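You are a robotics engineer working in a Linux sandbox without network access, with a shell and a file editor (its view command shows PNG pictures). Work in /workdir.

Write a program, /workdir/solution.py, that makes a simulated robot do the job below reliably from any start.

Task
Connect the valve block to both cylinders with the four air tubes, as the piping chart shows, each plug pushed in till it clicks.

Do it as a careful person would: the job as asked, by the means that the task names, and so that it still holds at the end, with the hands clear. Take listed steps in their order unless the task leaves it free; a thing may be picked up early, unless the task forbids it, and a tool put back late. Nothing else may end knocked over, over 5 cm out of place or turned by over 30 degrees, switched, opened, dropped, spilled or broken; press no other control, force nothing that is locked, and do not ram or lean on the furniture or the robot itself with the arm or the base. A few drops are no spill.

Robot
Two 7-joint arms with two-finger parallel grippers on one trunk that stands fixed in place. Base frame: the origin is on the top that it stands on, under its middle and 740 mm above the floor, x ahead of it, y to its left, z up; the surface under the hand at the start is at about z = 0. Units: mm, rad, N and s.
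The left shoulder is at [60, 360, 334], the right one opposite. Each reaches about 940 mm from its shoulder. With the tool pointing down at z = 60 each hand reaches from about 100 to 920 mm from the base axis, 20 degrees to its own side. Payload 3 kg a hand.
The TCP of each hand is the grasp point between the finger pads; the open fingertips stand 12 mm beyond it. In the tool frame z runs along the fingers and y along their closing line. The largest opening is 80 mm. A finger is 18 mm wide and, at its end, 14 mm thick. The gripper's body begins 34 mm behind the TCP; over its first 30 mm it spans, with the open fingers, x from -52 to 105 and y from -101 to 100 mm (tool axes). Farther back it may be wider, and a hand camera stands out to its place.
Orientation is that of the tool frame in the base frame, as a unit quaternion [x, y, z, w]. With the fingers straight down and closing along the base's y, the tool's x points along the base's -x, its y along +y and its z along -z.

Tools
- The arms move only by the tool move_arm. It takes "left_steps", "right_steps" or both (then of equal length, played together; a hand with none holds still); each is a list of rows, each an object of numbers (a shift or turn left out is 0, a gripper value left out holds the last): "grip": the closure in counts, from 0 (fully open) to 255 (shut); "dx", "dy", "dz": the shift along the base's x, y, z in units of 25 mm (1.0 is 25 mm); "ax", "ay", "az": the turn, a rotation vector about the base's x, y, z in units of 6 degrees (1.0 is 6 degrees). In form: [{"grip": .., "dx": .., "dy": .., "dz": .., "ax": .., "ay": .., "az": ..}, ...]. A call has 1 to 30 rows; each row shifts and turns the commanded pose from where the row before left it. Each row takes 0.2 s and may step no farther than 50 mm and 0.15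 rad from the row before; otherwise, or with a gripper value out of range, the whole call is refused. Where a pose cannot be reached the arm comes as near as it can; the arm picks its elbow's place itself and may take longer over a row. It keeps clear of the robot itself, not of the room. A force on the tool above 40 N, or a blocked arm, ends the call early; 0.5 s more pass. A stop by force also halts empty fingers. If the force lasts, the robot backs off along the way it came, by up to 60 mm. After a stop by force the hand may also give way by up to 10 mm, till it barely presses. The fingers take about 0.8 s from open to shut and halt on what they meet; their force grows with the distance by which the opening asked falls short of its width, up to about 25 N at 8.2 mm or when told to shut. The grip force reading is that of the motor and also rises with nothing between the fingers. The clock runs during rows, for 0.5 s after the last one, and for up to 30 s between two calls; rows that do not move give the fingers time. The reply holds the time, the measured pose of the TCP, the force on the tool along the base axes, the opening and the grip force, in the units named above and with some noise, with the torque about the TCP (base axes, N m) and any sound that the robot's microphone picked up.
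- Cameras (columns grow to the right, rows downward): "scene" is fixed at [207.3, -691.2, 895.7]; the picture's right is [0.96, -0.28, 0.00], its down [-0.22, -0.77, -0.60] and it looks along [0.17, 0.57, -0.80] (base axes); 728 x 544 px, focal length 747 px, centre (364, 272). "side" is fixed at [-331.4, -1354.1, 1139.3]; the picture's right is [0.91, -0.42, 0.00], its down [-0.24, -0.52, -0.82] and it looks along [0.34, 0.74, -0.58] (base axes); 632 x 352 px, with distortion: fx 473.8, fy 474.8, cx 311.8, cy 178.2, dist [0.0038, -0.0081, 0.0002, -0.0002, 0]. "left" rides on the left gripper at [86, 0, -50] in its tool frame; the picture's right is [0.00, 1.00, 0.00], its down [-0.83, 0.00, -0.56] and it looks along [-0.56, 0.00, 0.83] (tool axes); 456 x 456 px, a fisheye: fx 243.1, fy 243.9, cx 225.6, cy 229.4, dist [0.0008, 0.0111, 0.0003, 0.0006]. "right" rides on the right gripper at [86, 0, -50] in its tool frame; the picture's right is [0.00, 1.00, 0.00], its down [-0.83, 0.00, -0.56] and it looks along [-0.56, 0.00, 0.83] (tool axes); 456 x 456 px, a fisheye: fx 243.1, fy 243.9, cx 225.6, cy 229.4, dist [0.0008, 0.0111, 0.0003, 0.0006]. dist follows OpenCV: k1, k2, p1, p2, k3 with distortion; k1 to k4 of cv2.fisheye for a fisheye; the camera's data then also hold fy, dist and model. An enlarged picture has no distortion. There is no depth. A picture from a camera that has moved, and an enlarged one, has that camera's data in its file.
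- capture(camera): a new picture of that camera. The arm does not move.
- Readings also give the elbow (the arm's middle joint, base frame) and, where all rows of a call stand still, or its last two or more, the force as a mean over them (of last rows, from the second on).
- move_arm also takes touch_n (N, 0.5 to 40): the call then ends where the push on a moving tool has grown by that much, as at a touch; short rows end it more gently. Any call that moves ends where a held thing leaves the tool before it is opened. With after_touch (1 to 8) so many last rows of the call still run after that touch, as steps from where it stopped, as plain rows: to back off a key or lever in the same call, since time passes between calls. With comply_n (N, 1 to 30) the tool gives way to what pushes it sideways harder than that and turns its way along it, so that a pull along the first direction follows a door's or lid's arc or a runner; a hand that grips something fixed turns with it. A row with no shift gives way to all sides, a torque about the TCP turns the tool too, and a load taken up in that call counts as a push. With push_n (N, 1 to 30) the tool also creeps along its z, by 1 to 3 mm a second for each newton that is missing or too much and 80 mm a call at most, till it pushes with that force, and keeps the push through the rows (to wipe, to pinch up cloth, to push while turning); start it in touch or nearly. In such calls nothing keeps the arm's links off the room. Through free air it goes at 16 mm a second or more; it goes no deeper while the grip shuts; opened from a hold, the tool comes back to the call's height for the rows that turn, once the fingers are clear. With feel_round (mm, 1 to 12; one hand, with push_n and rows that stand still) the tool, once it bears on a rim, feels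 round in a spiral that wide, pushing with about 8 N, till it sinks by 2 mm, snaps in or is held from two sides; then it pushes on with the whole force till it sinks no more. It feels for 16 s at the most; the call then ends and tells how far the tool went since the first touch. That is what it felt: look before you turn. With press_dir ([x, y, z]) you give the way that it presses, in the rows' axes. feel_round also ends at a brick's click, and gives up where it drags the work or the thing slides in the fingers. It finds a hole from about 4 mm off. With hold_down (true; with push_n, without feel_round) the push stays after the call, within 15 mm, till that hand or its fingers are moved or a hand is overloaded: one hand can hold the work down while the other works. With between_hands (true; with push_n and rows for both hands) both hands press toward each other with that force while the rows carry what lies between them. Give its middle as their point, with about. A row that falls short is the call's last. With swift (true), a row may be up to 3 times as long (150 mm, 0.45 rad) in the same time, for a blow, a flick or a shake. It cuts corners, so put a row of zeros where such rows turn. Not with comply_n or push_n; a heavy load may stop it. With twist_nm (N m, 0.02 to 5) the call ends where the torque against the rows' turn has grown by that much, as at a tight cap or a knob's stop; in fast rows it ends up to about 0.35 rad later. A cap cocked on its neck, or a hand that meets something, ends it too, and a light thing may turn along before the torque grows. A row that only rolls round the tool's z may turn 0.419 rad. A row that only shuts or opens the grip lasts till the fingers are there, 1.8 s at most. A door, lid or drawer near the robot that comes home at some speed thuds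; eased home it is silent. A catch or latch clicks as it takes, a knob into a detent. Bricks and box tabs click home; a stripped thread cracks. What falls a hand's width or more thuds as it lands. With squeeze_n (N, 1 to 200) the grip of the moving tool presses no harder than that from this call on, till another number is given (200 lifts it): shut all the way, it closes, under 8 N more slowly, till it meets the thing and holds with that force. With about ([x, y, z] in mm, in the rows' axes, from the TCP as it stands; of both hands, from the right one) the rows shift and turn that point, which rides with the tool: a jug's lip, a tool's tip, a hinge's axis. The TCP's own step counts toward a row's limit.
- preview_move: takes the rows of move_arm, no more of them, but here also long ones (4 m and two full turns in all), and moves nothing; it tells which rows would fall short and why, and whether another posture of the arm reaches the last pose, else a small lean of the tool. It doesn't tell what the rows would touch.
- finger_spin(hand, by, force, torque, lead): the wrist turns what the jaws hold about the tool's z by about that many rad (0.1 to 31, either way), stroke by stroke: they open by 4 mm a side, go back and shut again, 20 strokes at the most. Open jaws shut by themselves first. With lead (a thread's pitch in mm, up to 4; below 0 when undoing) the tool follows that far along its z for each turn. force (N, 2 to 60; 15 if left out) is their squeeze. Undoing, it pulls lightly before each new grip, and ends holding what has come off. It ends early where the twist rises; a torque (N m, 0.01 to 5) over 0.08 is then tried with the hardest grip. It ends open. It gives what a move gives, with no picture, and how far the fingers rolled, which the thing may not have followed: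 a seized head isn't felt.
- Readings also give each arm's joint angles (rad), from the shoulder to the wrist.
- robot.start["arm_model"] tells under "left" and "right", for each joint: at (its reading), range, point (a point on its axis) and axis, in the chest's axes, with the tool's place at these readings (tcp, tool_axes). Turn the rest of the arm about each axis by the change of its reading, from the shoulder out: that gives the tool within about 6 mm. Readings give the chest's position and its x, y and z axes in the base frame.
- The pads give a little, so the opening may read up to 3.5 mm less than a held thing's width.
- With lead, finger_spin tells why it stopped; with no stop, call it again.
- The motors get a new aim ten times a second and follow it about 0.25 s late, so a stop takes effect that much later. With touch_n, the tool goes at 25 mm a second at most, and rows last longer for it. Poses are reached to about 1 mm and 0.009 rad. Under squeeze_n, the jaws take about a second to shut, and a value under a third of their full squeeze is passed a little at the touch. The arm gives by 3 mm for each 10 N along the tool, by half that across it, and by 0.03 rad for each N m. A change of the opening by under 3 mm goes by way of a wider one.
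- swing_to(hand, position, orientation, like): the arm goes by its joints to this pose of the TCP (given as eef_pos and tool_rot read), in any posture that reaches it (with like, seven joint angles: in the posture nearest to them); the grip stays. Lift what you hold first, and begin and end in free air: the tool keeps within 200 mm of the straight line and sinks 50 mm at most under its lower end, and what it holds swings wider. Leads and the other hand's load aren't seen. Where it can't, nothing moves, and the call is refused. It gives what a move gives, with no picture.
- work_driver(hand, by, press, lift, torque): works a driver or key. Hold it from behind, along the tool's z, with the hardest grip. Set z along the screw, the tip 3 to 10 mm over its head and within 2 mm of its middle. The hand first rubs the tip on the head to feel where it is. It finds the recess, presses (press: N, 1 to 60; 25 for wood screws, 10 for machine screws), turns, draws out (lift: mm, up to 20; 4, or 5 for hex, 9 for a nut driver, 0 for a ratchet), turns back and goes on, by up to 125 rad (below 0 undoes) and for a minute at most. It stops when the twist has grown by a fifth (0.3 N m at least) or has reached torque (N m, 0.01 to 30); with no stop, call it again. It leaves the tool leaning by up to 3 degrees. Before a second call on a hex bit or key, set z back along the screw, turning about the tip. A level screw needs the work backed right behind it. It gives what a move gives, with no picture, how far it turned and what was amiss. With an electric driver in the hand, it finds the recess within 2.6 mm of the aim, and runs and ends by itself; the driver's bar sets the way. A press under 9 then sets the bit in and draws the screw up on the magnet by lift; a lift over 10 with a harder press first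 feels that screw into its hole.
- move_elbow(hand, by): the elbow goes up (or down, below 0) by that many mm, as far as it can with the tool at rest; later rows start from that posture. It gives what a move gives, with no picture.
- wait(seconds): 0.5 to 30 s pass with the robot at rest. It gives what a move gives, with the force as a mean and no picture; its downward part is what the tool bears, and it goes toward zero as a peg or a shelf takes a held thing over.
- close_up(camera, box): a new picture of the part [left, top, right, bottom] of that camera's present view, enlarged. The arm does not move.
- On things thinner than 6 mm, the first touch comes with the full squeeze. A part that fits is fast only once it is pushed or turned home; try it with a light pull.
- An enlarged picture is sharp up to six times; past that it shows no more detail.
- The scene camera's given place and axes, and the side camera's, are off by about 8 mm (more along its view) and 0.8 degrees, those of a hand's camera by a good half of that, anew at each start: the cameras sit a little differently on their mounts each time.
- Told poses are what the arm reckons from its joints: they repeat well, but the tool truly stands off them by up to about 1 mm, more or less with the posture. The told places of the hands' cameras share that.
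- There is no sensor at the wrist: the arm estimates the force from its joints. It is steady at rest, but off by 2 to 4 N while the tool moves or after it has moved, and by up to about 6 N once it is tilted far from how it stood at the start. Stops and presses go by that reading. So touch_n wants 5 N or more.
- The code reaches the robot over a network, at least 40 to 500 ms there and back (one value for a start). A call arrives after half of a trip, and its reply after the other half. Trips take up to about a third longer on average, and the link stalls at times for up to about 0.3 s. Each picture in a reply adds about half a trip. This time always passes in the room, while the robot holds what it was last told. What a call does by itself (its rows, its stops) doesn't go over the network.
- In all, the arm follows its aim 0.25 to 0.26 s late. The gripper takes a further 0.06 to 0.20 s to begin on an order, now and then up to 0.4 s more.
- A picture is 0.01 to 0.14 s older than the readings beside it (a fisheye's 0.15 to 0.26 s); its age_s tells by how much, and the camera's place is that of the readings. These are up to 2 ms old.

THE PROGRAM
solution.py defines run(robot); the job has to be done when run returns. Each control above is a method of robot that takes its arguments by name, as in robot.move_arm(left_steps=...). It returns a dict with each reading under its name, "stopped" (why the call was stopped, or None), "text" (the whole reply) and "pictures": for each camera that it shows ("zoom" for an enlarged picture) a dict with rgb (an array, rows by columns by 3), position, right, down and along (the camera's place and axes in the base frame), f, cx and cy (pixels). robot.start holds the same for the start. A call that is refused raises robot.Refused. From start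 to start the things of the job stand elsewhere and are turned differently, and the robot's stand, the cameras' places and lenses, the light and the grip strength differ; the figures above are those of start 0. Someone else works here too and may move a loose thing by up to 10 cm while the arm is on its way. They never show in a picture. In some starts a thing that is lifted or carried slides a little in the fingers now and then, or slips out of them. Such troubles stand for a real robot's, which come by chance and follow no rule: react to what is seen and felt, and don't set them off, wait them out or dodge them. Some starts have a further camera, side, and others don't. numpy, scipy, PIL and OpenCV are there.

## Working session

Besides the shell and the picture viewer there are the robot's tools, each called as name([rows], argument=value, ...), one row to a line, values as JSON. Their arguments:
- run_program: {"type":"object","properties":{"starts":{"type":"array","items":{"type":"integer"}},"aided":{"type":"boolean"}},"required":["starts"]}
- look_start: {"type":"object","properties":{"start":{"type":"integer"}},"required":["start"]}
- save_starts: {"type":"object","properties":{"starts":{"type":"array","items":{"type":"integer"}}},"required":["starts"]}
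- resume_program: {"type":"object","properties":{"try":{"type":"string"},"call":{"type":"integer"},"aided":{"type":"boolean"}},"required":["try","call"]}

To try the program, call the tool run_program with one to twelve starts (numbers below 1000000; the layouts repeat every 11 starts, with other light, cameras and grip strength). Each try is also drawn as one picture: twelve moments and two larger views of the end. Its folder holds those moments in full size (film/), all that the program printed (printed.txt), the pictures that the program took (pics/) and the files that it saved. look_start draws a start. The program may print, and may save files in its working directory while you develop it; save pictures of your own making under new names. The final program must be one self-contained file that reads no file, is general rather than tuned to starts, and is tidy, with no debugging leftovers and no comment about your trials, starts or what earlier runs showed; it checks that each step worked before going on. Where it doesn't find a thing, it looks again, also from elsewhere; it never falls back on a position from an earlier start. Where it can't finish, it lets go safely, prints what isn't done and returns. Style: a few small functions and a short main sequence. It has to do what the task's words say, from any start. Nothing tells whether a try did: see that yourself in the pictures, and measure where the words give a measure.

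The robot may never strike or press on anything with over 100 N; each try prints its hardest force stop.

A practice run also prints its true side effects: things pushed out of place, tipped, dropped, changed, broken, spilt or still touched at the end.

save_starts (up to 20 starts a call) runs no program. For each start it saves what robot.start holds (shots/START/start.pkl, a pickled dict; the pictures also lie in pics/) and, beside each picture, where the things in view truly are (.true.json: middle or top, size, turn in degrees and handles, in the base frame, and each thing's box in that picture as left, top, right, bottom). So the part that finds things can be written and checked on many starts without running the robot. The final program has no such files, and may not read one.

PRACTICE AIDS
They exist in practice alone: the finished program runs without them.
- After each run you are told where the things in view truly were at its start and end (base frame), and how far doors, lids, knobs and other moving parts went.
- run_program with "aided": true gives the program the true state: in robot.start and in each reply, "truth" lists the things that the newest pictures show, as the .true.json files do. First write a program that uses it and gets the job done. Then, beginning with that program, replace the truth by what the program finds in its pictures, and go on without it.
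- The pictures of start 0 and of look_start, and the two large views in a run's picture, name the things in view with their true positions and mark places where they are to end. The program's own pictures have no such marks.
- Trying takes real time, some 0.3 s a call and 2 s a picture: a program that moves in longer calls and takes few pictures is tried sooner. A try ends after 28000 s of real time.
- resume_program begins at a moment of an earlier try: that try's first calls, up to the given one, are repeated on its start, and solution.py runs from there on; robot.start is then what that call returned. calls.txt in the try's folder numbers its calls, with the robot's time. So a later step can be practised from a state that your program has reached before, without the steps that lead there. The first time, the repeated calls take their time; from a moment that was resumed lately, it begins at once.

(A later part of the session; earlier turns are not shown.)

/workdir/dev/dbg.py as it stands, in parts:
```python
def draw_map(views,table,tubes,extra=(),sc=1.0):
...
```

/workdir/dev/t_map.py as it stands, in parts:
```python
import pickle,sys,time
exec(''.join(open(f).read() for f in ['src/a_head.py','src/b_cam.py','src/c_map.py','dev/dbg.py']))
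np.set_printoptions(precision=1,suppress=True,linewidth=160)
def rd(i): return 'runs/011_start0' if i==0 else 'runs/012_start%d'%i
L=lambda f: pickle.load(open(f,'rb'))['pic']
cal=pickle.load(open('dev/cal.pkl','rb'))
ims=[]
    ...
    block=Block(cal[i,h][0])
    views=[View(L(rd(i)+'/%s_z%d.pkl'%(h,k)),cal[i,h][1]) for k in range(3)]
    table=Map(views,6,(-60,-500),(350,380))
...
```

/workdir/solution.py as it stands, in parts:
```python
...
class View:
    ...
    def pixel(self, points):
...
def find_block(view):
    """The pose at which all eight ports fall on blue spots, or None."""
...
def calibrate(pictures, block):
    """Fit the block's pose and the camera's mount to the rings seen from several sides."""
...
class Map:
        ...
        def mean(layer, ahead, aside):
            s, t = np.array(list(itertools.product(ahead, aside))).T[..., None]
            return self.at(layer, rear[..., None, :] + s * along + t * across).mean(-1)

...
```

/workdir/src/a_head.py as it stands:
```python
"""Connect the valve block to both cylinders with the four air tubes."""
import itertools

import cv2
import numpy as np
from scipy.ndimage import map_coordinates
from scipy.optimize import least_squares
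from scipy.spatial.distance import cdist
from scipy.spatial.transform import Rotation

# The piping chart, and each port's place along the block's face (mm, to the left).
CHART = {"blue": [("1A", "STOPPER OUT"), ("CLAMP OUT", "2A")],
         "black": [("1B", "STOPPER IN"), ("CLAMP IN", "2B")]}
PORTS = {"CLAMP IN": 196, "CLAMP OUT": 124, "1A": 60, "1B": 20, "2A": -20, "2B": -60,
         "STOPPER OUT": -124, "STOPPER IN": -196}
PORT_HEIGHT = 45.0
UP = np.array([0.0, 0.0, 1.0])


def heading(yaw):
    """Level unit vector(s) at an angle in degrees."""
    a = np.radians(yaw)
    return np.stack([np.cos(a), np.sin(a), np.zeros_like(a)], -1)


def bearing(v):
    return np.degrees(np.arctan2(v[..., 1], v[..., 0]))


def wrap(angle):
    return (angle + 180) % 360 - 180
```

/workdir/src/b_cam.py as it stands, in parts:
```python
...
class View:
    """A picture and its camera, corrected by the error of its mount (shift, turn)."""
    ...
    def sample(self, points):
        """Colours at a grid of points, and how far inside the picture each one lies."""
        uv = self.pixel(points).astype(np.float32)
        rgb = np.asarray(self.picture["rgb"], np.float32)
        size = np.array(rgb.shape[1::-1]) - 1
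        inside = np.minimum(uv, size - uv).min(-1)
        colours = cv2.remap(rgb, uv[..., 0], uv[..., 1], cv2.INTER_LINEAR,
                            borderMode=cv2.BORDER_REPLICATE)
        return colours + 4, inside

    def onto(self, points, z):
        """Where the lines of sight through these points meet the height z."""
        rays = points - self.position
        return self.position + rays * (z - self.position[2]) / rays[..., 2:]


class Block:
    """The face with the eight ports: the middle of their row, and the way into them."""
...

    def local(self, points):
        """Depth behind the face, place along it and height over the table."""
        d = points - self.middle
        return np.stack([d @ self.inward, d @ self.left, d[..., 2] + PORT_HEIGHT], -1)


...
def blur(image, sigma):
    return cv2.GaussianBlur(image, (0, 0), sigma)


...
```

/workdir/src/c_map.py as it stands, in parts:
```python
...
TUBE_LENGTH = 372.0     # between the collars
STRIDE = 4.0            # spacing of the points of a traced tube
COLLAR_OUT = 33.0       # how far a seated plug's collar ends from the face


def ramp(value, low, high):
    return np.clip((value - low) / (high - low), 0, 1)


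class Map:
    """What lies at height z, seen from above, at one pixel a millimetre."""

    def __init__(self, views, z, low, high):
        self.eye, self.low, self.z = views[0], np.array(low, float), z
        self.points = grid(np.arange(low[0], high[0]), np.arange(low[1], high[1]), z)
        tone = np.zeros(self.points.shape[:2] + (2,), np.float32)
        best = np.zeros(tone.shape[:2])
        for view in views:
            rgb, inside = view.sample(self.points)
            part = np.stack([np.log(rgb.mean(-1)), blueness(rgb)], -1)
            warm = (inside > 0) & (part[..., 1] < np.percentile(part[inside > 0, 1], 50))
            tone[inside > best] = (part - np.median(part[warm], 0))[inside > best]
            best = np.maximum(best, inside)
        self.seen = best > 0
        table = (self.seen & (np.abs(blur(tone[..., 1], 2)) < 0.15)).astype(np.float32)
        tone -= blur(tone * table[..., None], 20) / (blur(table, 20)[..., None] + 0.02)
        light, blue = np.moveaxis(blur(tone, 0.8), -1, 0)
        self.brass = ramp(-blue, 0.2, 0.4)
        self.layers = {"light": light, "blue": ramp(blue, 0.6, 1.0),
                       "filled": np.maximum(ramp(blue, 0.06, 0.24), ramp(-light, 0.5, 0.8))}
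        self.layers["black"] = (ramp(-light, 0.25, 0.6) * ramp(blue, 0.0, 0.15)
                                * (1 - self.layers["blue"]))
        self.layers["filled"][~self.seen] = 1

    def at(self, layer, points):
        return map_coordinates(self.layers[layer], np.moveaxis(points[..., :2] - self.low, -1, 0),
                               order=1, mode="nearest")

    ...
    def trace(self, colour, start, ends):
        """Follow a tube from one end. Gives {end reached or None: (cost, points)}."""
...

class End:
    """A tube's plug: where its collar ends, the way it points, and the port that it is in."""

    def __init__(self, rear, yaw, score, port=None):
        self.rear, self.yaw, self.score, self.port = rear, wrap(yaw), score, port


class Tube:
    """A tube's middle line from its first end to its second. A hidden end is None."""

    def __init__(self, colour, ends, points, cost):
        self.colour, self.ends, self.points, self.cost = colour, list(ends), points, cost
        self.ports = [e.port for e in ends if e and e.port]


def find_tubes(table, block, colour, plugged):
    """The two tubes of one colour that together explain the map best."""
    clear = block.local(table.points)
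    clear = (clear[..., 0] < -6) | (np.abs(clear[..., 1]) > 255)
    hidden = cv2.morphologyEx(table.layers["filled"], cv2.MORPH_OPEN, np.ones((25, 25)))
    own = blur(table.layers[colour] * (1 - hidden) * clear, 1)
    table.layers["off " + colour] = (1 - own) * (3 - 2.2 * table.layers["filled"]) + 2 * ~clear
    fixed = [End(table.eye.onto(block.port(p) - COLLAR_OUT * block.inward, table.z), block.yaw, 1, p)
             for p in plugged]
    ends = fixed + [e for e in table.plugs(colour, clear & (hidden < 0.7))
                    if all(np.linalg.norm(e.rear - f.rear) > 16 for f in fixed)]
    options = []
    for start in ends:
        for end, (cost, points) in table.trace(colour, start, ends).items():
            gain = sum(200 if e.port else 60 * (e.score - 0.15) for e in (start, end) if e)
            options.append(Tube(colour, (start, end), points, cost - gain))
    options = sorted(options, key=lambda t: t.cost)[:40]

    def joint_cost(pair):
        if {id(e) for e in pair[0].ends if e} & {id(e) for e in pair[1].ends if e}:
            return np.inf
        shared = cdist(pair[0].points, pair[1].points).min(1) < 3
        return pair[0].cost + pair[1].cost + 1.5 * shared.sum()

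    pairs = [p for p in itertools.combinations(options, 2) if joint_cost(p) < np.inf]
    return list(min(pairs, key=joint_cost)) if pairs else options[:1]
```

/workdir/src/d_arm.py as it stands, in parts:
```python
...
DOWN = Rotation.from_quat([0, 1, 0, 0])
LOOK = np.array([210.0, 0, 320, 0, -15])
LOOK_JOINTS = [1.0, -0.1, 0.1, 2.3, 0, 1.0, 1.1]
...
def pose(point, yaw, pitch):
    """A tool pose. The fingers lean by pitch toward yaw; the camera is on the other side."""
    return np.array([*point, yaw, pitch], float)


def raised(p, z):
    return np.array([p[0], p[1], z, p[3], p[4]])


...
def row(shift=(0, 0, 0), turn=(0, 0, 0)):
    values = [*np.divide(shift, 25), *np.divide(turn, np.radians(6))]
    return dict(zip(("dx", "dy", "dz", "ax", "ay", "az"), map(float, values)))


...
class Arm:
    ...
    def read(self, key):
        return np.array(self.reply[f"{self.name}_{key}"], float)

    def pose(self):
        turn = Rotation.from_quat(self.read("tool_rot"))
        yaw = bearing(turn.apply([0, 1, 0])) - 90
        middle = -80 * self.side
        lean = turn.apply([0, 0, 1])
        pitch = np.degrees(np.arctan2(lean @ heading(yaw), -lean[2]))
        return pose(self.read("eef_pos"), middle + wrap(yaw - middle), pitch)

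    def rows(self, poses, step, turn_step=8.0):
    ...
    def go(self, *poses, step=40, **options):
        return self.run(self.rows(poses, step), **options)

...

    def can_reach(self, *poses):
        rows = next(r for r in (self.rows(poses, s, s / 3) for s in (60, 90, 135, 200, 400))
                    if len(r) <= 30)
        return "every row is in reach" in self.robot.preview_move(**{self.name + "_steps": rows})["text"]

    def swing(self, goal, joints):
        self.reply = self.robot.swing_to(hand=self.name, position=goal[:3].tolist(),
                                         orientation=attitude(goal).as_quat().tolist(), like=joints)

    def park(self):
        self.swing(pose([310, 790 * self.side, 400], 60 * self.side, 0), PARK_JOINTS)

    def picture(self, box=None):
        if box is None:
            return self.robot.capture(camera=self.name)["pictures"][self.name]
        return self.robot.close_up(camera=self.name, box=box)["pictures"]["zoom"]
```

```bash
cd /workdir; python - <<'E'
import pickle
s=pickle.load(open('shots/0/start.pkl','rb'))
for h in ('left','right'): print(s['arm_model'][h]['range'])
E
python - <<'E'
import re
p='/workdir/src/c_map.py'; s=open(p).read()
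a=s.index('class End:')
s=s[:a]+'''class End:
    """A tube's plug: where its collar ends, the way it points, and the port that it is in."""

    def __init__(self, rear, yaw, score=1.0, port=None):
        self.rear, self.yaw, self.score, self.port = rear, wrap(yaw), score, port


class Tube:
    """A tube's middle line from its first end to its second. A hidden end is None."""

    def __init__(self, colour, ends, points):
        if ends[1] and ends[1].port and not ends[0].port:
            ends, points = ends[::-1], points[::-1]
        self.colour, self.ends = colour, ends
        self.ports = [e.port for e in ends if e and e.port]
        along = np.linspace(0, 1, len(points))
        self.points = np.stack([np.interp(SHARE, along, c) for c in points.T], -1)
        self.points[:, 2] = (3 + 0 * SHARE,
                             24 + 21 * np.cos(np.pi * ramp(SHARE, 0, 0.85)),
                             PORT_HEIGHT - 10 * np.sin(np.pi * SHARE))[len(self.ports)]

    def tangent(self, i):
        return bearing(self.points[min(i + 1, LAST)] - self.points[max(i - 1, 0)])

    def solid(self):
        """Balls (x, y, z, radius) that cover the tube and its plugs."""
        balls = [np.c_[self.points, 3 + 0 * SHARE]]
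        for end in filter(None, self.ends):
            middles = end.rear + np.outer([6, 13, 20, 26, 38, 45], heading(end.yaw))
            balls.append(np.c_[middles, [7, 8, 8, 8, 3, 3]])
        return np.concatenate(balls)


def find_tubes(table, block, colour, plugged):
    """The two tubes of one colour that together explain the map best."""
    bulky = cv2.morphologyEx(table.layers["filled"] * table.open, cv2.MORPH_OPEN, np.ones((31, 31)))
    own = blur(table.layers[colour] * (1 - bulky) * table.open, 1)
    table.layers["off " + colour] = (1 - own) * (3 - 2.2 * table.layers["filled"]) + 2 * ~table.open
    fixed = [End(table.eye.onto(block.collar(p), table.z), block.yaw, port=p) for p in plugged]
    ends = fixed + [e for e in table.plugs(colour, table.open & (bulky < 0.7))
                    if all(np.linalg.norm(e.rear - f.rear) > 16 for f in fixed)]
    options = []
    for start in ends:
        for end, (cost, points) in table.trace(colour, start, ends).items():
            gain = sum(200 if e.port else 60 * (e.score - 0.15) for e in (start, end) if e)
            options.append((cost - gain, [start, end], points))

    def joint_cost(pair):
        (cost_a, ends_a, a), (cost_b, ends_b, b) = pair
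        return cost_a + cost_b + 1.5 * (cdist(a, b).min(1) < 3).sum()

    pairs = [(a, b) for a, b in itertools.combinations(options, 2)
             if not any(e and e in b[1] for e in a[1])]
    best = min(pairs, key=joint_cost) if pairs else sorted(options, key=lambda o: o[0])[:1]
    tubes = [Tube(colour, ends, points) for cost, ends, points in best if cost < 40]
    for tube in tubes:
        tube.points = table.eye.onto(tube.points * [1, 1, 0] + table.z * UP, tube.points[:, 2:])
    for end in fixed:
        end.rear = block.collar(end.port)
    return tubes


'''
s=s.replace('''COLLAR_OUT = 33.0       # how far a seated plug's collar ends from the face
''','''LAST = 46               # a tube is kept as the points 0 to LAST
SHARE = np.linspace(0, 1, LAST + 1)
''').replace("STRIDE = 4.0            # spacing of the points of a traced tube","STRIDE = 4.0            # step in following a tube")
s=s.replace("def __init__(self, views, z, low, high):","def __init__(self, views, block, z, low, high):")
s=s.replace("        self.seen = best > 0\n","        self.seen = best > 0\n        place = block.local(self.points)\n        self.open = (place[..., 0] < -7) | (np.abs(place[..., 1]) > 255)\n")
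s=s.replace("self.brass = ramp(-blue, 0.2, 0.4)\n        self.layers = {\"light\": light, ","self.layers = {\"brass\": ramp(-blue, 0.2, 0.4), ")
s=s.replace("ramp(-light, 0.25, 0.6)","ramp(-light, 0.2, 0.5)")
open(p,'w').write(s)
p='/workdir/src/b_cam.py'; s=open(p).read()
s=s.replace('''    def local(self, points):''','''    def collar(self, name):
        """Where the collar of a plug that is home in this port ends."""
        return self.port(name) - 33 * self.inward

    def local(self, points):''')
s=s.replace('''        size = np.array(rgb.shape[1::-1]) - 1
''','''        size = np.array(rgb.shape[1::-1]) - 1
''')
open(p,'w').write(s)
E
cat > src/e_plan.py <<'E'
# ---------------------------------------------------------------- choosing the next move

PITCH = 20.0            # lean of the fingers on a plug, which keeps the hand off the valves
PLUG_OPENING, TUBE_OPENING = 22, 14
HAND = np.array([(x, y, z) for y in np.linspace(-102, 102, 13)
                 for x, z in ((-20, -34), (20, -34), (-30, -60), (30, -60))]
                + [(x, y * side, z) for side in (-1, 1) for x, y, z in
                   ((-52, 16, -42), (-31, 16, -42), (72, 12, -44), (105, 12, -44), (105, 12, -80),
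                    (-12, 30, -22), (12, 30, -22), (-9, 16, 12), (9, 16, 12))])


def partner(port):
    return next(b for pairs in CHART.values() for pair in pairs for a, b in (pair, pair[::-1])
                if a == port)


def on_table(point, yaw, pitch):
    """The pose over a point at which the fingertips just clear the table."""
    lean = np.radians(abs(pitch))
    return pose([point[0], point[1], 12 * np.cos(lean) + 9 * np.sin(lean) + 1.3], yaw, pitch)


def on_plug(end, side):
    return on_table(end.rear + 13 * heading(end.yaw), wrap(end.yaw + 80 * side) - 80 * side, PITCH)


def at_port(block, port, gap):
    """The pose that holds a plug in line with a port, with the TCP this far from the face."""
    return pose(block.port(port) - gap * block.inward + 8.3 * UP, block.yaw, PITCH)


def hand_points(poses, points):
    turns = (Rotation.from_euler("yz", poses[:, [4, 3]] * [-1, 1], degrees=True) * DOWN).as_matrix()
    return poses[:, None, :3] + np.asarray(points, float) @ turns.transpose(0, 2, 1)


def reach_margin(poses, sides):
    """Roughly how far (mm) the hand and wrist stay inside the room that the robot leaves them."""
    points = hand_points(poses, [(0, y, -70) for y in (-80, -40, 0, 40, 80)] + [(58, 0, -70), (0, 0, -197)])
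    points = points[..., 0] + 1j * points[..., 1] * sides[:, None]
    hand, wrist = points[:, :-1], points[:, -1]
    return np.min([abs(hand + 11).min(1) - 86, abs(wrist + 80) - 175,
                   abs(hand - (60 - 360j)).min(1) - 136, abs(wrist - (60 - 360j)) - 180,
                   abs(wrist - (60 + 360j)) - 269, 60 - poses[:, 3] * sides], 0)


def bent_shapes():
    """The curves in which the table's friction holds a tube that is fast at one end."""
    load, way = (a.ravel() for a in np.meshgrid(np.arange(0.5, 7.1, 0.5), np.radians(np.arange(0, 360, 7.5))))
    angles, bend = [0 * load], 0 * load
    for _ in range(LAST - 1):
        bend = bend + load * np.sin(angles[-1] - way) / LAST
        angles.append(angles[-1] + bend / LAST)
    steps = heading(np.degrees(np.array(angles[::-1]) - angles[-1]).T) * TUBE_LENGTH / LAST
    return np.concatenate([0 * steps[:, :1], steps.cumsum(1)], 1)


BENT = bent_shapes()


def laid(colour, points, port=None):
    """A tube as it would lie along these points, its first end loose or in a port."""
    ends = [End(points[0], bearing(points[0] - points[1]), port=port),
            End(points[-1] * [1, 1, 0] + 7 * UP, bearing(points[-1] - points[-2]))]
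    return Tube(colour, ends, points)


class Hold:
    """One way to grip a tube: at its point index, on a plug (end) or on the tube itself."""

    def __init__(self, tube, index, side, grip, end=None):
        self.tube, self.index, self.side, self.grip, self.end = tube, index, side, grip, end
        self.opening = PLUG_OPENING if end else TUBE_OPENING


class Scene:
    """The tubes and obstacles at one look, and how hard each grip among them would be."""

    def __init__(self, table, block, plugged, setbacks):
        self.table, self.block, self.plugged, self.setbacks = table, block, plugged, setbacks
        self.tubes = [t for colour in CHART for t in
                      find_tubes(table, block, colour, [p for p in plugged if plugged[p] == colour])]
        self.open_tubes = [t for t in self.tubes if len(t.ports) < 2]
        brass = cv2.morphologyEx(table.layers["brass"], cv2.MORPH_OPEN, np.ones((9, 9))) > 0.5
        bulky = cv2.morphologyEx(table.layers["filled"] * table.open * table.seen, cv2.MORPH_OPEN,
                                 np.ones((41, 41))) > 0.7
        tops = np.select([bulky, brass, ~table.seen], [175.0, 42.0, 55.0], -50.0)
        tops[[0, -1]] = tops[:, [0, -1]] = np.float64(55)
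        table.layers["top"] = cv2.dilate(tops, np.ones((11, 11)))
        table.layers["gap"] = cv2.distanceTransform((~brass).astype(np.uint8), cv2.DIST_L2, 3)
        self.known = {}

    def collides(self, poses, ports):
        """For each pose, whether the hand would meet the block, its plugs or something else."""
        points = hand_points(poses, HAND)
        depth, along, z = np.moveaxis(self.block.local(points), -1, 0)
        top = self.table.at("top", points)
        for front, width, height in ((-9, 255, 7), (-2, 262, 86), (1, 62, 109), (22, 62, 132)):
            top = np.maximum(top, np.where((depth > front) & (abs(along) < width), height, -50))
        for port in ports:
            top = np.maximum(top, np.where((depth > -46) & (abs(along - PORTS[port]) < 14), 57, -50))
        return (z < top).any(1)

    def awkwardness(self, poses, sides, ports):
        """The cost of poses whatever the tubes do: 0 is easy, 10 is not possible."""
        margin = reach_margin(poses, sides)
        cost = 2 * ramp(-margin, -35, 15) + 10 * (margin < -15) + 10 * self.collides(poses, ports)
        for side, place, weight in self.setbacks:
            near = np.linalg.norm(poses[:, :2] - place[:2], axis=1) < 12
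            cost += weight * (near & (sides == side) & (abs(poses[:, 3:] - place[3:]).max(1) < 15))
        return cost

    def holds(self, tube):
        """A tube's holds, their poses, and their awkwardness now and with all ports filled."""
        if tube not in self.known:
            holds = [Hold(tube, i, side, on_plug(end, side), end) for side in (1, -1)
                     for i, end in zip((0, LAST), tube.ends) if end and not end.port]
            for i in range(LAST // 2 + 1 if tube.ports else 2, LAST - 1, 2):
                for side, pitch in itertools.product((1, -1), (0, 20)):
                    grip = on_table(tube.points[i], tube.tangent(i) % 180 - 90 * (side + 1), pitch)
                    holds.append(Hold(tube, i, side, raised(grip, max(grip[2], tube.points[i, 2] + 3))))
            poses, sides = np.array([h.grip for h in holds]), np.array([h.side for h in holds])
            self.known[tube] = (holds, poses, self.awkwardness(poses, sides, self.plugged),
                                self.awkwardness(poses, sides, PORTS))
        return self.known[tube]

    def crowding(self, tube, others):
        """For each hold of a tube, the cost of what the other tubes leave no room for."""
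        holds, poses = self.holds(tube)[:2]
        balls = np.concatenate([t.solid() for t in others] + [[[1e4, 0, 0, 0]]])
        offsets = balls[None, :, :3] - poses[:, None, :3]
        ahead, aside = ((offsets * heading(poses[:, 3] + a)[:, None]).sum(-1) for a in (0, 90))
        high = balls[:, 2] > 16
        back = -10 - high * poses[:, 4:] * 0.8

        def distance(front, half_width):
            x = np.maximum(back - ahead, ahead - front)
            y = abs(aside) - half_width
            return np.where((x > 0) & (y > 0), np.hypot(x, y), np.maximum(x, y)) - balls[:, 3]

        plug = np.array([[bool(h.end)] for h in holds])
        room = distance(13, np.where(plug, PLUG_OPENING, TUBE_OPENING) / 2 + 14)
        room = np.minimum(room, np.where(plug, distance(33, 4), 99)) - 3 * high
        room[balls[:, 2] + 10 < poses[:, 2:3] - 15] = 99
        return 4 * ramp(-room.min(1), -3, 5) + 4 * ramp(-room.min(1), 5, 20)

    def bent_from(self, colour, port, points):
        return laid(colour, self.block.collar(port) - points[:, :1] * self.block.inward
                    + points[:, 1:2] * self.block.left, port)

    def ports_for(self, hold, tubes):
        """The ports that a held plug may go into, so that the tube ends as a plain loop."""
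        tube = hold.tube
        if tube.ports:
            return [] if partner(tube.ports[0]) in self.plugged else [partner(tube.ports[0])]
        taken = {p for t in tubes for p in t.ports} | set(self.plugged)
        tail = np.sign((tube.points[LAST - hold.index] - tube.points[hold.index]) @ self.block.left)
        ports = [max(pair, key=lambda p: -tail * PORTS[p]) for pair in CHART[tube.colour]
                 if not taken & set(pair)]
        return [p for p in ports if tail * self.block.port(p)[1] + 310 < 240]

    def difficulty(self, tubes):
        """How far this arrangement is from letting each tube be taken and plugged in."""
        handles, plugs = [], []
        for tube in (t for t in tubes if len(t.ports) < 2):
            holds, poses, now, later = self.holds(tube)
            crowd = self.crowding(tube, [t for t in tubes if t is not tube])
            remote = np.hypot(poses[:, 0] - 150, np.maximum(abs(poses[:, 1]) - 170, 0)) / 100
            handles.append(np.minimum(later + crowd, 10).min() + 0.3 * remote.min())
            plugs.append(min([min(now[i] + crowd[i], 8) + remote[i] for i, h in enumerate(holds)
                              if h.end and self.ports_for(h, tubes)], default=12))
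        return sum(handles) + 0.3 * sum(plugs) + min(plugs, default=0)

    def hazard(self, before, after):
        """The cost of a tube's way from one place to another past things that it could upset."""
        a, b = before.solid()[:, :3], after.solid()[:, :3]
        if len(a) != len(b):
            a, b = before.points, after.points
        gaps = [self.table.at("gap", a + (b - a) * f).min() for f in np.linspace(0, 1, 7)]
        outside = max(0, abs(b[:, 1]).max() - 330, -20 - b[:, 0].min())
        return max(0, min(gaps[0], 45) - min(gaps)) / 3 + outside / 40

    def ranked_holds(self, limit):
        found = []
        for tube in self.open_tubes:
            holds, _, now, _ = self.holds(tube)
            costs = now + self.crowding(tube, [t for t in self.tubes if t is not tube])
            found += [(cost, hold) for cost, hold in zip(costs, holds) if cost < limit]
        return found

    def replaced(self, tube, new):
        return [new if t is tube else t for t in self.tubes]

    def stranded(self):
        """The tubes that no hand could take once the ports have plugs in them."""
        return [t for t in self.open_tubes if self.holds(t)[3].min() > 3]

    def insertions(self, limit):
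        """(cost, hold, port) for each plug that can be taken and plugged in now."""
        moves = []
        for cost, hold in self.ranked_holds(limit):
            tube = hold.tube
            for port in self.ports_for(hold, self.tubes) if hold.end else []:
                if tube.ports:
                    moves.append((cost - 100, hold, port))
                    continue
                tube = hold.tube if hold.index == 0 else Tube(tube.colour, tube.ends[::-1], tube.points[::-1])
                shapes = BENT[BENT[:, -1, 1] * (PORTS[partner(port)] - PORTS[port]) > 0]
                depth, along, _ = self.block.local(tube.points[-1]) - self.block.local(self.block.collar(port))
                nearest = np.hypot(shapes[:, -1, 0] + depth, shapes[:, -1, 1] - along).argmin()
                after = self.bent_from(tube.colour, port, shapes[nearest])
                cost += self.hazard(tube, after) + 0.3 * self.difficulty(self.replaced(hold.tube, after))
                moves.append((cost, hold, port))
        return sorted(moves, key=lambda m: m[0])

    def shifts(self, limit, chance):
        """(cost, hold, pose) for ways to lay a tube elsewhere; a cost under 0 is a gain."""
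        holds = self.ranked_holds(limit)
        overhang = [min(h.index, LAST - h.index) * TUBE_LENGTH / LAST for _, h in holds]
        costs = np.array([c for c, _ in holds]) + np.array(overhang) / 100
        odds = np.exp(-2 * costs)
        for tube in self.open_tubes:
            for first_half in (True, False):
                group = np.array([h.tube is tube and (h.index < LAST / 2) == first_half for _, h in holds], bool)
                odds[group] /= odds[group].sum()
        moves, now = [], self.difficulty(self.tubes)
        for k in chance.choice(len(holds), 2500, p=odds / odds.sum()) if holds else []:
            hold = holds[k][1]
            tube, i = hold.tube, hold.index
            if tube.ports:
                after = self.bent_from(tube.colour, tube.ports[0], BENT[chance.integers(len(BENT))])
            else:
                far = 0 if i > LAST / 2 else LAST
                goal = np.array([chance.uniform(70, 215), chance.uniform(-240, 240), 3])
                way = (goal - tube.points[far]) / np.linalg.norm(goal - tube.points[far]) * np.sign(i - far)
                after = laid(tube.colour, goal + np.outer(SHARE - SHARE[i], way) * TUBE_LENGTH)
            turn = wrap(after.tangent(i) - tube.tangent(i))
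            offset = Rotation.from_euler("z", turn, degrees=True).apply(hold.grip[:3] - tube.points[i])
            put = pose(after.points[i] + offset + 3 * UP, hold.grip[3] + turn, hold.grip[4])
            cost = costs[k] + abs(turn) / 60 + np.linalg.norm(put[:2] - hold.grip[:2]) / 400
            if abs(turn) < 80 and reach_margin(put[None], np.array([hold.side]))[0] > 0 and len(moves) < 500:
                cost += self.awkwardness(put[None], np.array([hold.side]), self.plugged)[0]
                if cost < 10:
                    gain = now - self.difficulty(self.replaced(tube, after))
                    moves.append((0.4 * cost + self.hazard(tube, after) - gain, hold, put))
                    del self.known[after]
        return sorted(moves, key=lambda m: m[0])

    def sweeps(self, tubes):
        """(cost, hold, pose) for ways to rake one of these tubes away from the block."""
        moves = []
        for tube, i, side in itertools.product(tubes, range(2, LAST - 1, 2), (1, -1)):
            depth, along, _ = self.block.local(tube.points[i])
            behind = min(depth + 11, -17)
            place = tube.points[i] + (behind - depth) * self.block.inward
            start = on_table(place, self.block.yaw - 180 * side, -38)
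            stop = start - [*((behind + 135) * self.block.inward), 0, 0]
            if behind < -125:
                continue
            cost = self.awkwardness(np.array([start, stop]), np.array([side, side]), self.plugged).max()
            cost += (depth + 11 - behind) / 2 + min(i, LAST - i) / 12
            for other in (t for t in self.tubes if t is not tube):
                d, a, z = self.block.local(other.solid()[:, :3]).T
                lane = (abs(a - along) < 22) & (d < behind + 16)
                cost += 5 * (lane & (d > depth)).any() + (2 + 8 * bool(other.ports)) * (lane & (d > -160)).any()
            pivot = tube.points[0 if i > LAST / 2 else LAST]
            lever = np.linalg.norm(tube.points - pivot, axis=1) / np.linalg.norm(tube.points[i] - pivot)
            cost += self.hazard(tube, laid(tube.colour, tube.points + np.outer(lever, (stop - start)[:3])))
            moves.append((cost, Hold(tube, i, side, start), stop))
        return sorted((m for m in moves if m[0] < 10), key=lambda m: m[0])


E
cat > dev/t_plan.py <<'E'
import pickle,sys,time
exec(''.join(open(f).read() for f in ['src/a_head.py','src/b_cam.py','src/c_map.py','src/d_arm.py','src/e_plan.py','dev/dbg.py']))
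np.set_printoptions(precision=0,suppress=True,linewidth=160)
def rd(i): return 'runs/011_start0' if i==0 else 'runs/012_start%d'%i
L=lambda f: pickle.load(open(f,'rb'))['pic']
cal=pickle.load(open('dev/cal.pkl','rb'))
for i in map(int,sys.argv[2:]):
    h=sys.argv[1]
    t=time.time()
    block=Block(cal[i,h][0])
    views=[View(L(rd(i)+'/%s_z%d.pkl'%(h,k)),cal[i,h][1]) for k in range(3)]
    sc=Scene(Map(views,block,6,(-60,-500),(350,380)),block,{},[])
    nm=lambda t:'%s%d'%(t.colour[:3],sc.tubes.index(t))
    print(i,'tubes',[(nm(t),[e and e.rear[:2].astype(int).tolist() for e in t.ends]) for t in sc.tubes],'stranded',[nm(t) for t in sc.stranded()],'diff %.1f'%sc.difficulty(sc.tubes))
    for c,hd,p in sc.insertions(2.5)[:2]: print('   ins %.1f'%c,nm(hd.tube),hd.side,hd.grip,p)
    for c,hd,p in sc.shifts(2.5,np.random.default_rng(0))[:1]: print('   shift %.1f'%c,nm(hd.tube),hd.index,hd.side,hd.grip,p)
    for c,hd,p in sc.sweeps(sc.stranded())[:1]: print('   sweep %.1f'%c,nm(hd.tube),hd.index,hd.side,hd.grip,p)
    print('   %.1fs'%(time.time()-t))
E
python dev/t_plan.py l 0 1 2 3 4 5 6 7 8 9 10
```

```text
[[-2.86234, 2.86234], [-1.72788, 1.72788], [-2.86234, 2.86234], [0.10472, 3.03687], [-2.86234, 2.86234], [-0.57596, 3.12414], [-3.64774, 2.07694]]
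[[-2.86234, 2.86234], [-1.72788, 1.72788], [-2.86234, 2.86234], [0.10472, 3.03687], [-2.86234, 2.86234], [-0.57596, 3.12414], [-3.64774, 2.07694]]
0 tubes [('blu0', [[78, 188], [98, -181]]), ('blu1', [[294, 60], [203, -295]]), ('bla2', [[224, -265], [309, 96]]), ('bla3', [[298, -94], [163, 251]])] stranded ['bla2'] diff 25.0
   ins 7.5 blu0 -1 [ 78. 202.  16.  95.  20.] CLAMP OUT
   ins 7.6 blu0 1 [  98. -194.   16.  -89.   20.] STOPPER OUT
   shift -1.0 bla3 42 -1 [173. 221.  16. 108.  20.] [171. 132.  19. 120.  20.]
   sweep 3.7 bla2 16 1 [ 278. -143.   16. -180.  -38.] [ 189. -143.   16. -180.  -38.]
   15.8s
1 tubes [('blu0', [[272, -125], [221, 242]]), ('blu1', [[17, -120], [127, 232]]), ('bla2', [[218, -189], [266, 176]]), ('bla3', [[289, 47], [203, -313]])] stranded ['blu0', 'bla2'] diff 37.2
   shift -16.5 bla2 2 1 [ 220. -175.   13.  -94.    0.] [ 160. -133.   16. -109.    0.]
   sweep 0.8 bla2 6 1 [ 233. -143.   16. -180.  -38.] [ 192. -143.   16. -180.  -38.]
   16.8s
2 tubes [('blu0', [[70, -190], [191, 153]]), ('blu1', [[293, -176], [286, 193]]), ('bla2', [[268, 96], [194, -262]]), ('bla3', [[101, 199], [151, -160]])] stranded ['blu1'] diff 15.9
   ins 4.8 bla3 -1 [100. 212.  16.  98.  20.] CLAMP IN
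   ins 4.8 blu0 -1 [195. 167.  16.  78.  20.] CLAMP OUT
   shift -1.9 bla2 42 1 [ 199. -232.   16. -103.   20.] [ 200.  -83.   19. -111.   20.]
   sweep 2.8 blu1 4 1 [ 304. -145.   16. -180.  -38.] [ 190. -145.   16. -180.  -38.]
   16.7s
3 tubes [('blu0', [[81, 151], [35, -215]]), ('blu1', [[276, -420], [113, -102]]), ('bla2', [[208, 142], [211, -229]]), ('bla3', [[304, -288], [263, 80]])] stranded ['bla3'] diff 31.4
   shift -10.3 blu0 34 1 [  53. -121.   13. -105.    0.] [112. -74.  16. -82.   0.]
   sweep 4.2 bla3 44 -1 [278.  65.  16. 180. -38.] [189.  65.  16. 180. -38.]
   16.9s
4 tubes [('blu0', [[277, 41], [179, -317]]), ('blu1', [[186, -204], [155, 165]]), ('bla2', [[135, -248], [59, 112]]), ('bla3', [[245, -256], [223, 110]])] stranded [] diff 9.4
   ins 5.4 blu1 -1 [155. 179.  16.  93.  20.] CLAMP OUT
   shift -3.0 blu0 40 1 [ 192. -270.   16. -110.   20.] [ 189.  -69.   19. -129.   20.]
   15.6s
5 tubes [('blu0', [[10, -217], [64, 147]]), ('blu1', [[277, -325], [282, 47]]), ('bla2', [[143, -249], [130, 118]]), ('bla3', [[228, -256], [245, 110]])] stranded ['blu1', 'bla3'] diff 31.1
   ins 9.3 bla2 -1 [131. 131.  16.  90.  20.] CLAMP IN
   shift -3.5 blu0 40 1 [ 59. 102.  13. -97.   0.] [ 147.   66.   16. -116.    0.]
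   sweep 1.6 bla3 14 1 [ 251. -145.   16. -180.  -38.] [ 191. -145.   16. -180.  -38.]
   16.0s
6 tubes [('blu0', [[158, -36], [197, -399]]), ('blu1', [[131, 150], [209, -212]]), ('bla2', [[145, -235], [88, 129]]), ('bla3', [[238, -356], [272, 10]])] stranded ['bla3'] diff 26.2
   shift -6.7 blu0 10 1 [ 170. -117.   13.  -84.    0.] [140.  86.  16. -83.   0.]
   sweep 8.1 bla3 28 1 [ 280. -134.   16. -180.  -38.] [ 190. -134.   16. -180.  -38.]
   14.0s
7 tubes [('blu0', [[126, 219], [30, -139]]), ('blu1', [[151, -233], [150, 139]]), ('bla2', [[291, -117], [315, 252]]), ('bla3', [[227, -117], [202, 246]])] stranded ['bla2'] diff 16.9
   ins 5.7 blu1 -1 [151. 152.  16.  89.  20.] CLAMP OUT
   ins 6.4 blu1 1 [ 151. -246.   16.  -89.   20.] STOPPER OUT
   shift -2.0 blu0 2 -1 [123. 205.  16.  76.  20.] [116. 170.  19.  75.  20.]
   sweep 9.4 bla2 32 -1 [307. 140.  16. 180. -38.] [189. 139.  16. 180. -38.]
   15.9s
8 tubes [('blu0', [[86, 225], [70, -144]]), ('blu1', [[298, -327], [284, 40]]), ('bla2', [[119, 125], [133, -244]]), ('bla3', [[261, -151], [238, 217]])] stranded ['blu1', 'bla3'] diff 27.5
   ins 8.1 bla2 -1 [118. 139.  16.  94.  20.] CLAMP IN
   ins 14.3 blu0 1 [  70. -158.   16.  -94.   20.] STOPPER OUT
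   shift -0.5 blu0 2 -1 [ 86. 210.  16.  89.  20.] [160. 109.  19.  70.  20.]
   sweep 0.5 bla3 2 1 [ 271. -136.   16. -180.  -38.] [ 189. -136.   16. -180.  -38.]
   15.8s
9 tubes [('blu0', [[238, -125], [173, 238]]), ('blu1', [[306, -125], [235, 239]]), ('bla2', [[45, -203], [134, 155]]), ('bla3', [[280, -295], [218, 65]])] stranded ['blu1', 'bla3'] diff 29.4
   ins 12.6 bla2 -1 [138. 169.  16.  76.  20.] CLAMP IN
   shift -10.7 bla3 44 1 [220.  50.  16. -87.  20.] [171. -36.  19. -67.  20.]
   sweep 3.3 blu1 34 -1 [260. 143.  16. 180. -38.] [190. 142.  16. 180. -38.]
   13.5s
10 tubes [('blu0', [[74, -198], [47, 171]]), ('blu1', [[100, 205], [202, -150]]), ('bla2', [[195, -299], [273, 61]]), ('bla3', [[172, 165], [293, -182]])] stranded [] diff 5.0
   ins 1.9 blu1 -1 [ 97. 218.  16. 105.  20.] CLAMP OUT
   ins 2.2 blu0 1 [  76. -211.   16.  -87.   20.] STOPPER OUT
   shift -3.5 bla2 10 1 [ 216. -223.   13. -111.    0.] [ 195.  -69.   16. -121.    0.]
   11.1s
```

```bash
cd /workdir; python - <<'E'
p='/workdir/src/e_plan.py'; s=open(p).read()
s=s.replace('''    turns = (Rotation.from_euler("yz", poses[:, [4, 3]] * [-1, 1], degrees=True) * DOWN).as_matrix()
    return poses[:, None, :3] + np.asarray(points, float) @ turns.transpose(0, 2, 1)
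''','''    ahead, lean = heading(poses[:, 3]), np.radians(poses[:, 4:])
    axes = [-np.cos(lean) * ahead - np.sin(lean) * UP, heading(poses[:, 3] + 90),
            np.sin(lean) * ahead - np.cos(lean) * UP]
    return poses[:, None, :3] + np.asarray(points, float) @ np.stack(axes, 1)
''')
s=s.replace("abs(wrist - (60 + 360j)) - 269, 60 - poses[:, 3] * sides], 0)","abs(wrist - (60 + 360j)) - 269,\n                   3 * (125 - 60 * sides - poses[:, 3])], 0)")
s=s.replace('''for tube, i, side in itertools.product(tubes, range(2, LAST - 1, 2), (1, -1)):''','''for tube, i, (side, yaw) in itertools.product(tubes, range(2, LAST - 1, 2), ((1, -180), (-1, 175))):''')
s=s.replace("self.block.yaw - 180 * side, -38)","self.block.yaw + yaw, -38)")
s=s.replace('''        offsets = balls[None, :, :3] - poses[:, None, :3]
        ahead, aside = ((offsets * heading(poses[:, 3] + a)[:, None]).sum(-1) for a in (0, 90))
''','''        ahead, aside = (way @ balls[:, :3].T - (way * poses[:, :3]).sum(1, keepdims=True)
                        for way in (heading(poses[:, 3]), heading(poses[:, 3] + 90)))
''')
s=s.replace('''            x = np.maximum(back - ahead, ahead - front)
            y = abs(aside) - half_width
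            return np.where((x > 0) & (y > 0), np.hypot(x, y), np.maximum(x, y)) - balls[:, 3]
''','''            return np.maximum(np.maximum(back - ahead, ahead - front), abs(aside) - half_width) - balls[:, 3]
''')
s=s.replace("len(moves) < 500","len(moves) < 400")
open(p,'w').write(s)
E
cat > src/f_act.py <<'E'
# ---------------------------------------------------------------- doing the moves

HOVER, CARRY = 130.0, 115.0
SURVEY = ([25, 75, 225, 275], [127, 75, 327, 275], [226, 75, 426, 275])


def way_to(grip):
    return [pose([max(grip[0], 190), grip[1], 200], *grip[3:]), raised(grip, HOVER)]


def way_to_port(grip, block, port):
    ready = at_port(block, port, 48)
    return [raised(grip, CARRY), pose([max(grip[0], 180), grip[1], CARRY], *grip[3:]),
            raised(ready, CARRY), ready]


def way_across(hold, put):
    overhang = min(hold.index, LAST - hold.index) * TUBE_LENGTH / LAST
    height = np.clip(30 + 0.8 * overhang, 80, 180)
    return [raised(hold.grip, height), raised(put, height), put]


class Job:
    def __init__(self, robot):
        self.arms = {1: Arm(robot, "left"), -1: Arm(robot, "right")}
        self.arm = None
        self.plugged = {}       # port: colour of the tube in it
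        self.setbacks = []      # (side, pose, weight) of grips that were out of reach or failed
        self.chance = np.random.default_rng(0)

    def get_ready(self):
        """Lift the hands, then find the block with each hand's camera."""
        for arm in self.arms.values():
            arm.go(pose([*arm.pose()[:2] - [60, 0], 420], 0, 0))
        self.arms[-1].park()
        return all(self.locate_block(side) for side in (1, -1))

    def use(self, side):
        if self.arm is not self.arms[side]:
            if self.arm:
                self.arm.park()
            self.arm = self.arms[side]
            self.arm.swing(LOOK, LOOK_JOINTS)
        return self.arm

    def locate_block(self, side):
        arm = self.use(side)
        for aside in (0, -60, 60):
            arm.go(LOOK + [0, aside, 0, 0, 0])
            pictures = [arm.picture()]
            block = find_block(View(pictures[0]))
            if block:
                x, y = min(block.middle[0] - 75, 300), block.middle[1] / 2
                for place in ([x - 20, y, 190, 0, 0], [x, y + 70, 130, -35, 0],
                              [x, y, 110, 0, PITCH], [x, y - 70, 130, 35, 0]):
                    arm.go(np.array(place))
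                    pictures.append(arm.picture())
                self.stand_back()
                fit = calibrate(pictures, block)
                if fit:
                    arm.block, arm.mount = fit
                    return True
        return False

    def stand_back(self):
        arm = self.arm
        here = arm.pose()
        arm.go(*way_to(here)[::-1], LOOK)
        arm.swing(LOOK, LOOK_JOINTS)

    def survey(self, aside=0):
        arm = self.arm
        arm.go(LOOK + [0, aside, 0, 0, 0])
        views = [View(arm.picture(box), arm.mount) for box in SURVEY]
        table = Map(views, arm.block, 6, (-60, -500), (arm.block.middle[0] + 30, 380))
        return Scene(table, arm.block, self.plugged, self.setbacks)

    def first_in_reach(self, moves, way):
        """The first of these moves whose whole way one arm can go, with that arm at hand."""
        for move in moves[:25]:
            hold, goal = move[1:]
            arm = self.use(hold.side)
            if not arm.can_reach(*way_to(hold.grip), hold.grip):
                self.setbacks.append((hold.side, hold.grip, 10))
            elif arm.can_reach(*way_to(hold.grip), hold.grip, *way(hold, goal)):
                return hold, goal
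        return None

    def aim(self, hold):
        """Hover over a hold and look again. Gives the grip, or None if the tube isn't there."""
        arm, tube = self.arm, hold.tube
        arm.go(*way_to(hold.grip))
        arm.grip(hold.opening)
        spot = tube.points[hold.index] if not hold.end else hold.grip[:3] * [1, 1, 0] + 7 * UP
        u, v = np.clip(View(arm.picture(), arm.mount).pixel(spot), 100, 355).astype(int).tolist()
        view = View(arm.picture([u - 100, v - 100, u + 100, v + 100]), arm.mount)
        near = Map([view], arm.block, spot[2], spot[:2] - 75, spot[:2] + 75)
        if hold.end:
            ends = [e for e in near.plugs(tube.colour, near.open) if e.score > 0.35
                    and np.linalg.norm(e.rear - hold.end.rear) < 14 and abs(wrap(e.yaw - hold.end.yaw)) < 25]
            return on_plug(ends[0], hold.side) if ends else None
        aside, turn = (a.reshape(-1, 1) for a in np.meshgrid(np.arange(-9, 9.1, 0.5), np.arange(-20, 21, 4)))
        yaws = tube.tangent(hold.index) + turn
        lines = (spot + aside[..., None] * heading(yaws + 90)
                 + np.arange(-10, 11, 2)[:, None] * heading(yaws))
        near.layers["soft"] = blur(near.layers[tube.colour], 2)
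        fit = near.at("soft", lines).mean(1) - 0.005 * abs(aside[:, 0])
        if fit.max() < 0.4:
            return None
        return hold.grip + [*(lines[fit.argmax()].mean(0) - spot), 0, 0]

    def lower(self, grip):
        """Bring the fingers down to a grip. Gives whether they got there."""
        arm = self.arm
        if arm.go(raised(grip, 70)):
            return False
        on_top = grip[2] > on_table(grip, *grip[3:])[2] + 1
        arm.go(grip - [0, 0, 0 if on_top else 5, 0, 0], step=4, touch_n=7)
        if arm.pose()[2] > grip[2] + 1.5:
            arm.go(grip - [0, 0, 1, 0, 0], step=2, touch_n=8)
        if arm.pose()[2] > grip[2] + 2.5:
            return False
        arm.run([row(UP * (not on_top))])
        return True

    def take(self, hold):
        """Grip a hold. Gives whether the right thing is between the fingers."""
        grip = self.aim(hold)
        if grip is not None and self.lower(grip):
            low, high = (12, 17.5) if hold.end else (2.5, 8)
            if low < self.arm.grip(0) < high:
                hold.grip = self.arm.pose()
                return True
            self.arm.grip(hold.opening)
        self.setbacks.append((hold.side, hold.grip, 1.5))
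        return False

    def holding(self, hold):
        return self.arm.read("opening") > (11 if hold.end else 2)

    def shift(self, hold, put):
        """Lay a tube down elsewhere."""
        if self.take(hold):
            *over, put = way_across(hold, put)
            if not self.arm.go(*over, step=20):
                self.arm.go(put, step=5, touch_n=8)
            self.arm.grip(hold.opening + 2)

    def sweep(self, hold, stop):
        """Rake a tube away from the block with the shut fingers."""
        arm = self.arm
        arm.go(*way_to(hold.grip))
        arm.grip(0)
        self.lower(hold.grip)
        if arm.pose()[2] < hold.grip[2] + 8:
            arm.go(raised(stop, arm.pose()[2]), step=5, touch_n=12)
        self.setbacks.append((hold.side, hold.grip, 1.5))

    def push_home(self, port):
        """Push the held plug into its port. Gives whether it clicked and holds."""
        arm = self.arm
        home = at_port(arm.block, port, 13)
        arm.go(home, step=2, touch_n=22)
        clicked = arm.heard("snap")
        if not clicked and arm.block.local(arm.pose()[:3])[0] < -27:
            arm.run([row()] * 3, push_n=22, feel_round=6, press_dir=arm.block.inward.tolist())
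            clicked = arm.heard("snap")
        if not clicked and arm.block.local(arm.pose()[:3])[0] > -27:
            clicked = bool(arm.run([row(-arm.block.inward)] * 6, touch_n=5)) and not arm.heard("pop")
        if clicked:
            arm.run([row(arm.block.inward)] * 6, touch_n=16)
        return clicked

    def plug_in(self, hold, port):
        arm = self.arm
        if not self.take(hold):
            return
        way = way_to_port(hold.grip, arm.block, port)
        stopped = arm.go(*way[:-1], step=25) or arm.go(way[-1], step=5, touch_n=12)
        if not stopped and self.holding(hold):
            arm.go(way[-1])
            if self.push_home(port):
                self.plugged[port] = hold.tube.colour
                arm.grip(PLUG_OPENING + 2)
                return
            arm.go(way[-1], step=5)
        if self.holding(hold):
            arm.go(*([raised(arm.pose(), CARRY)] + way[1::-1]), step=25)
            arm.go(hold.grip + [0, 0, 2, 0, 0], step=5, touch_n=8)
        arm.grip(PLUG_OPENING + 2)

    def next_move(self, scene, stalls):
        """Do the most useful thing that this scene allows. Gives whether there was one."""
        limit = 2.0 + 0.7 * stalls
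        stranded = scene.stranded() if stalls < 6 else []
        insertions = [m for m in scene.insertions(limit) if set(stranded) <= {m[1].tube} or m[0] < -50]
        to_port = lambda hold, port: way_to_port(hold.grip, self.arm.block, port) + [at_port(self.arm.block, port, 14)]
        move = self.first_in_reach(insertions, to_port)
        if move:
            return self.plug_in(*move) or True
        scene.known.clear()
        shifts = scene.shifts(limit + 1, self.chance)
        for moves, way, act in (([m for m in shifts if m[0] < -4], way_across, self.shift),
                                (scene.sweeps(scene.stranded()), lambda hold, stop: [stop], self.sweep),
                                (shifts, way_across, self.shift)):
            move = self.first_in_reach(moves, way)
            if move:
                return act(*move) or True
        return False


def run(robot):
    job = Job(robot)
    if not job.get_ready():
        print("Not done: the valve block was not found.")
        return
    stalls = 0
    for _ in range(40):
        scene = job.survey()
        if len(job.plugged) == len(PORTS):
            break
        before = len(job.plugged)
        job.next_move(scene, stalls // 2)
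        job.stand_back()
        stalls = 0 if len(job.plugged) > before else stalls + 1
    print("plugged", len(job.plugged))
E
python - <<'E'
p='/workdir/src/d_arm.py'; s=open(p).read()
s=s.replace('''    def can_reach(''','''    def heard(self, sound):
        return sound in str(self.reply.get("heard"))

    def can_reach(''')
s=s.replace('''    def picture(self, box=None):
''','''    def picture(self, box=None):
''').replace('''        return self.run(self.rows(poses, step), **options)''','''        return self.run(self.rows(poses, step) + [row()] * (not options), **options)''')
open(p,'w').write(s)
E
cat > dev/wrap.py <<'E'

# ===== practice-only wrapper =====
import pickle,time,traceback
np.set_printoptions(precision=1,suppress=True,linewidth=200)
_log=open('log.txt','a'); _n=[0]; _J=[None]
def log(*a):
    j=_J[0]; t=j.arm.reply['time_s'] if j and j.arm else 0
    print('%6.1f'%t,*a,file=_log,flush=True)
def _wrap(cls,name,post=None,pre=None):
    f=getattr(cls,name)
    def g(self,*a,**k):
        if pre: pre(self,*a,**k)
        r=f(self,*a,**k)
        if post: post(self,r,*a,**k)
        return r
    setattr(cls,name,g)
_last={}
_mapinit=Map.__init__
def _mi(self,views,*a): _mapinit(self,views,*a); self.views=views; _last['map']=self
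Map.__init__=_mi
def _nm(t): return '%s%s'%(t.colour[:3],_last['scene'].tubes.index(t) if t in _last['scene'].tubes else '?')
def _pic(self,box=None):
    r=self.robot.capture(camera=self.name) if box is None else self.robot.close_up(camera=self.name,box=box)
    _last['truth']=r.get('truth'); return r['pictures'][self.name if box is None else 'zoom']
Arm.picture=_pic
def _survey(self,sc,*a,**k):
    _n[0]+=1; _last['scene']=sc
    cv2.imwrite('m%02d.jpg'%_n[0],draw_map(sc.table.views,sc.table,sc.tubes))
    pickle.dump(dict(pics=[v.picture for v in sc.table.views],mount=self.arm.mount,block=self.arm.block.pose,plugged=dict(self.plugged),truth=_last['truth'],setbacks=list(self.setbacks)),open('m%02d.pkl'%_n[0],'wb'))
    log('#%d'%_n[0],self.arm.name,'cpu %.0f'%time.process_time(),' | '.join(_nm(t)+' '+' '.join('-' if not e else e.port or '(%d,%d,%d;%.1f)'%(*e.rear[:2],e.yaw,e.score) for e in t.ends) for t in sc.tubes))
_wrap(Job,'survey',_survey)
_wrap(Job,'get_ready',pre=lambda s:_J.__setitem__(0,s))
_wrap(Job,'locate_block',lambda s,r,side:log('block',side,r and s.arm.block.pose))
for _k in ('shift','sweep','plug_in'):
    _wrap(Job,_k,pre=lambda s,h,g,_k=_k:log('  ',_k.upper(),_nm(h.tube),h.index,s.arm.name,h.grip,'->',g))
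def _aim(s,r,h):
    m=_last['map']; ex=[]
    if r is not None:
        u,n=heading(r[3]),heading(r[3]+90); w=h.opening/2
        ex=[[r[:3]+a*u+sg*b*n for a,b in ((-6,w),(12,w),(12,w+14),(-6,w+14),(-6,w))] for sg in (1,-1)]
    cv2.imwrite('a%02d.jpg'%_n[0],draw_map(m.views,m,[],ex,2.5))
    pickle.dump(dict(pics=[v.picture for v in m.views],mount=s.arm.mount,block=s.arm.block.pose,truth=_last['truth'],grip=h.grip,colour=h.tube.colour,end=h.end and (h.end.rear,h.end.yaw)),open('a%02d.pkl'%_n[0],'wb'))
    log('     aim',None if r is None else r-h.grip)
_wrap(Job,'aim',_aim)
_wrap(Job,'lower',lambda s,r,g:r or log('     lower failed',s.arm.pose(),g))
def _hand(s,tag):
    if not INHAND: return
    a=s.arm; pic=a.picture([176,280,276,380]); p=a.pose()
    cv2.imwrite('%s%02d.jpg'%(tag,_n[0]),pic['rgb'][::-1,::-1,::-1])
    T=[t for t in _last['truth'] or [] if 'tube plug' in t['name']]; rel=None
    if T:
        t=min(T,key=lambda t:np.linalg.norm(np.array(t['centre'])-p[:3])); d=np.array(t['centre'])-p[:3]
        rel=(np.array([d@heading(p[3]),d@heading(p[3]+90),d[2]]),t.get('tilt'))
    pickle.dump(dict(pic=pic,mount=a.mount,pose=p,rel=rel,block=a.block.pose),open('%s%02d.pkl'%(tag,_n[0]),'wb'))
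    log('     inhand',tag,rel)
def _take(s,r,h):
    log('     take',r,'op',s.arm.read('opening'),'z %.1f'%s.arm.pose()[2])
    if r and h.end: _hand(s,'g')
_wrap(Job,'take',_take)
_wrap(Job,'push_home',lambda s,r,p:log('     push_home',p,r,s.arm.block.local(s.arm.pose()[:3])),pre=lambda s,p:_hand(s,'p'))
def _run(s,r,rows,**k):
    h=s.reply.get('heard')
    if h or (r and 'as much as was asked' not in r): log('       heard',h,'stop',r and r[:110],s.pose(),k)
_wrap(Arm,'run',_run)
_wrap(Arm,'can_reach',lambda s,r,*p:r or log('     unreachable',s.name,len(p),p[2],p[-1]))
_main=run
def run(robot):
    try: _main(robot)
    except Exception:
        log(traceback.format_exc()); raise
E
cat > build.sh <<'E'
#!/bin/bash
# build.sh [final|dev|lite]
cd /workdir
if [ "$1" = final ]; then cat src/*.py > solution.py
else cat src/*.py > solution.py; echo "INHAND=$([ "$1" = lite ] && echo False || echo True)" >> solution.py; cat dev/dbg.py dev/wrap.py >> solution.py; fi
python -m py_compile solution.py
E
chmod +x build.sh; ./build.sh; python dev/t_plan.py l 7
```

```text
7 tubes [('blu0', [[126, 219], [30, -139]]), ('blu1', [[151, -233], [150, 139]]), ('bla2', [[291, -117], [315, 252]]), ('bla3', [[227, -117], [202, 246]])] stranded ['bla2'] diff 16.9
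   ins 5.7 blu1 -1 [151. 152.  16.  89.  20.] CLAMP OUT
   ins 6.4 blu1 1 [ 151. -246.   16.  -89.   20.] STOPPER OUT
   shift -2.0 blu0 2 -1 [123. 205.  16.  76.  20.] [116. 170.  19.  75.  20.]
   10.5s
```

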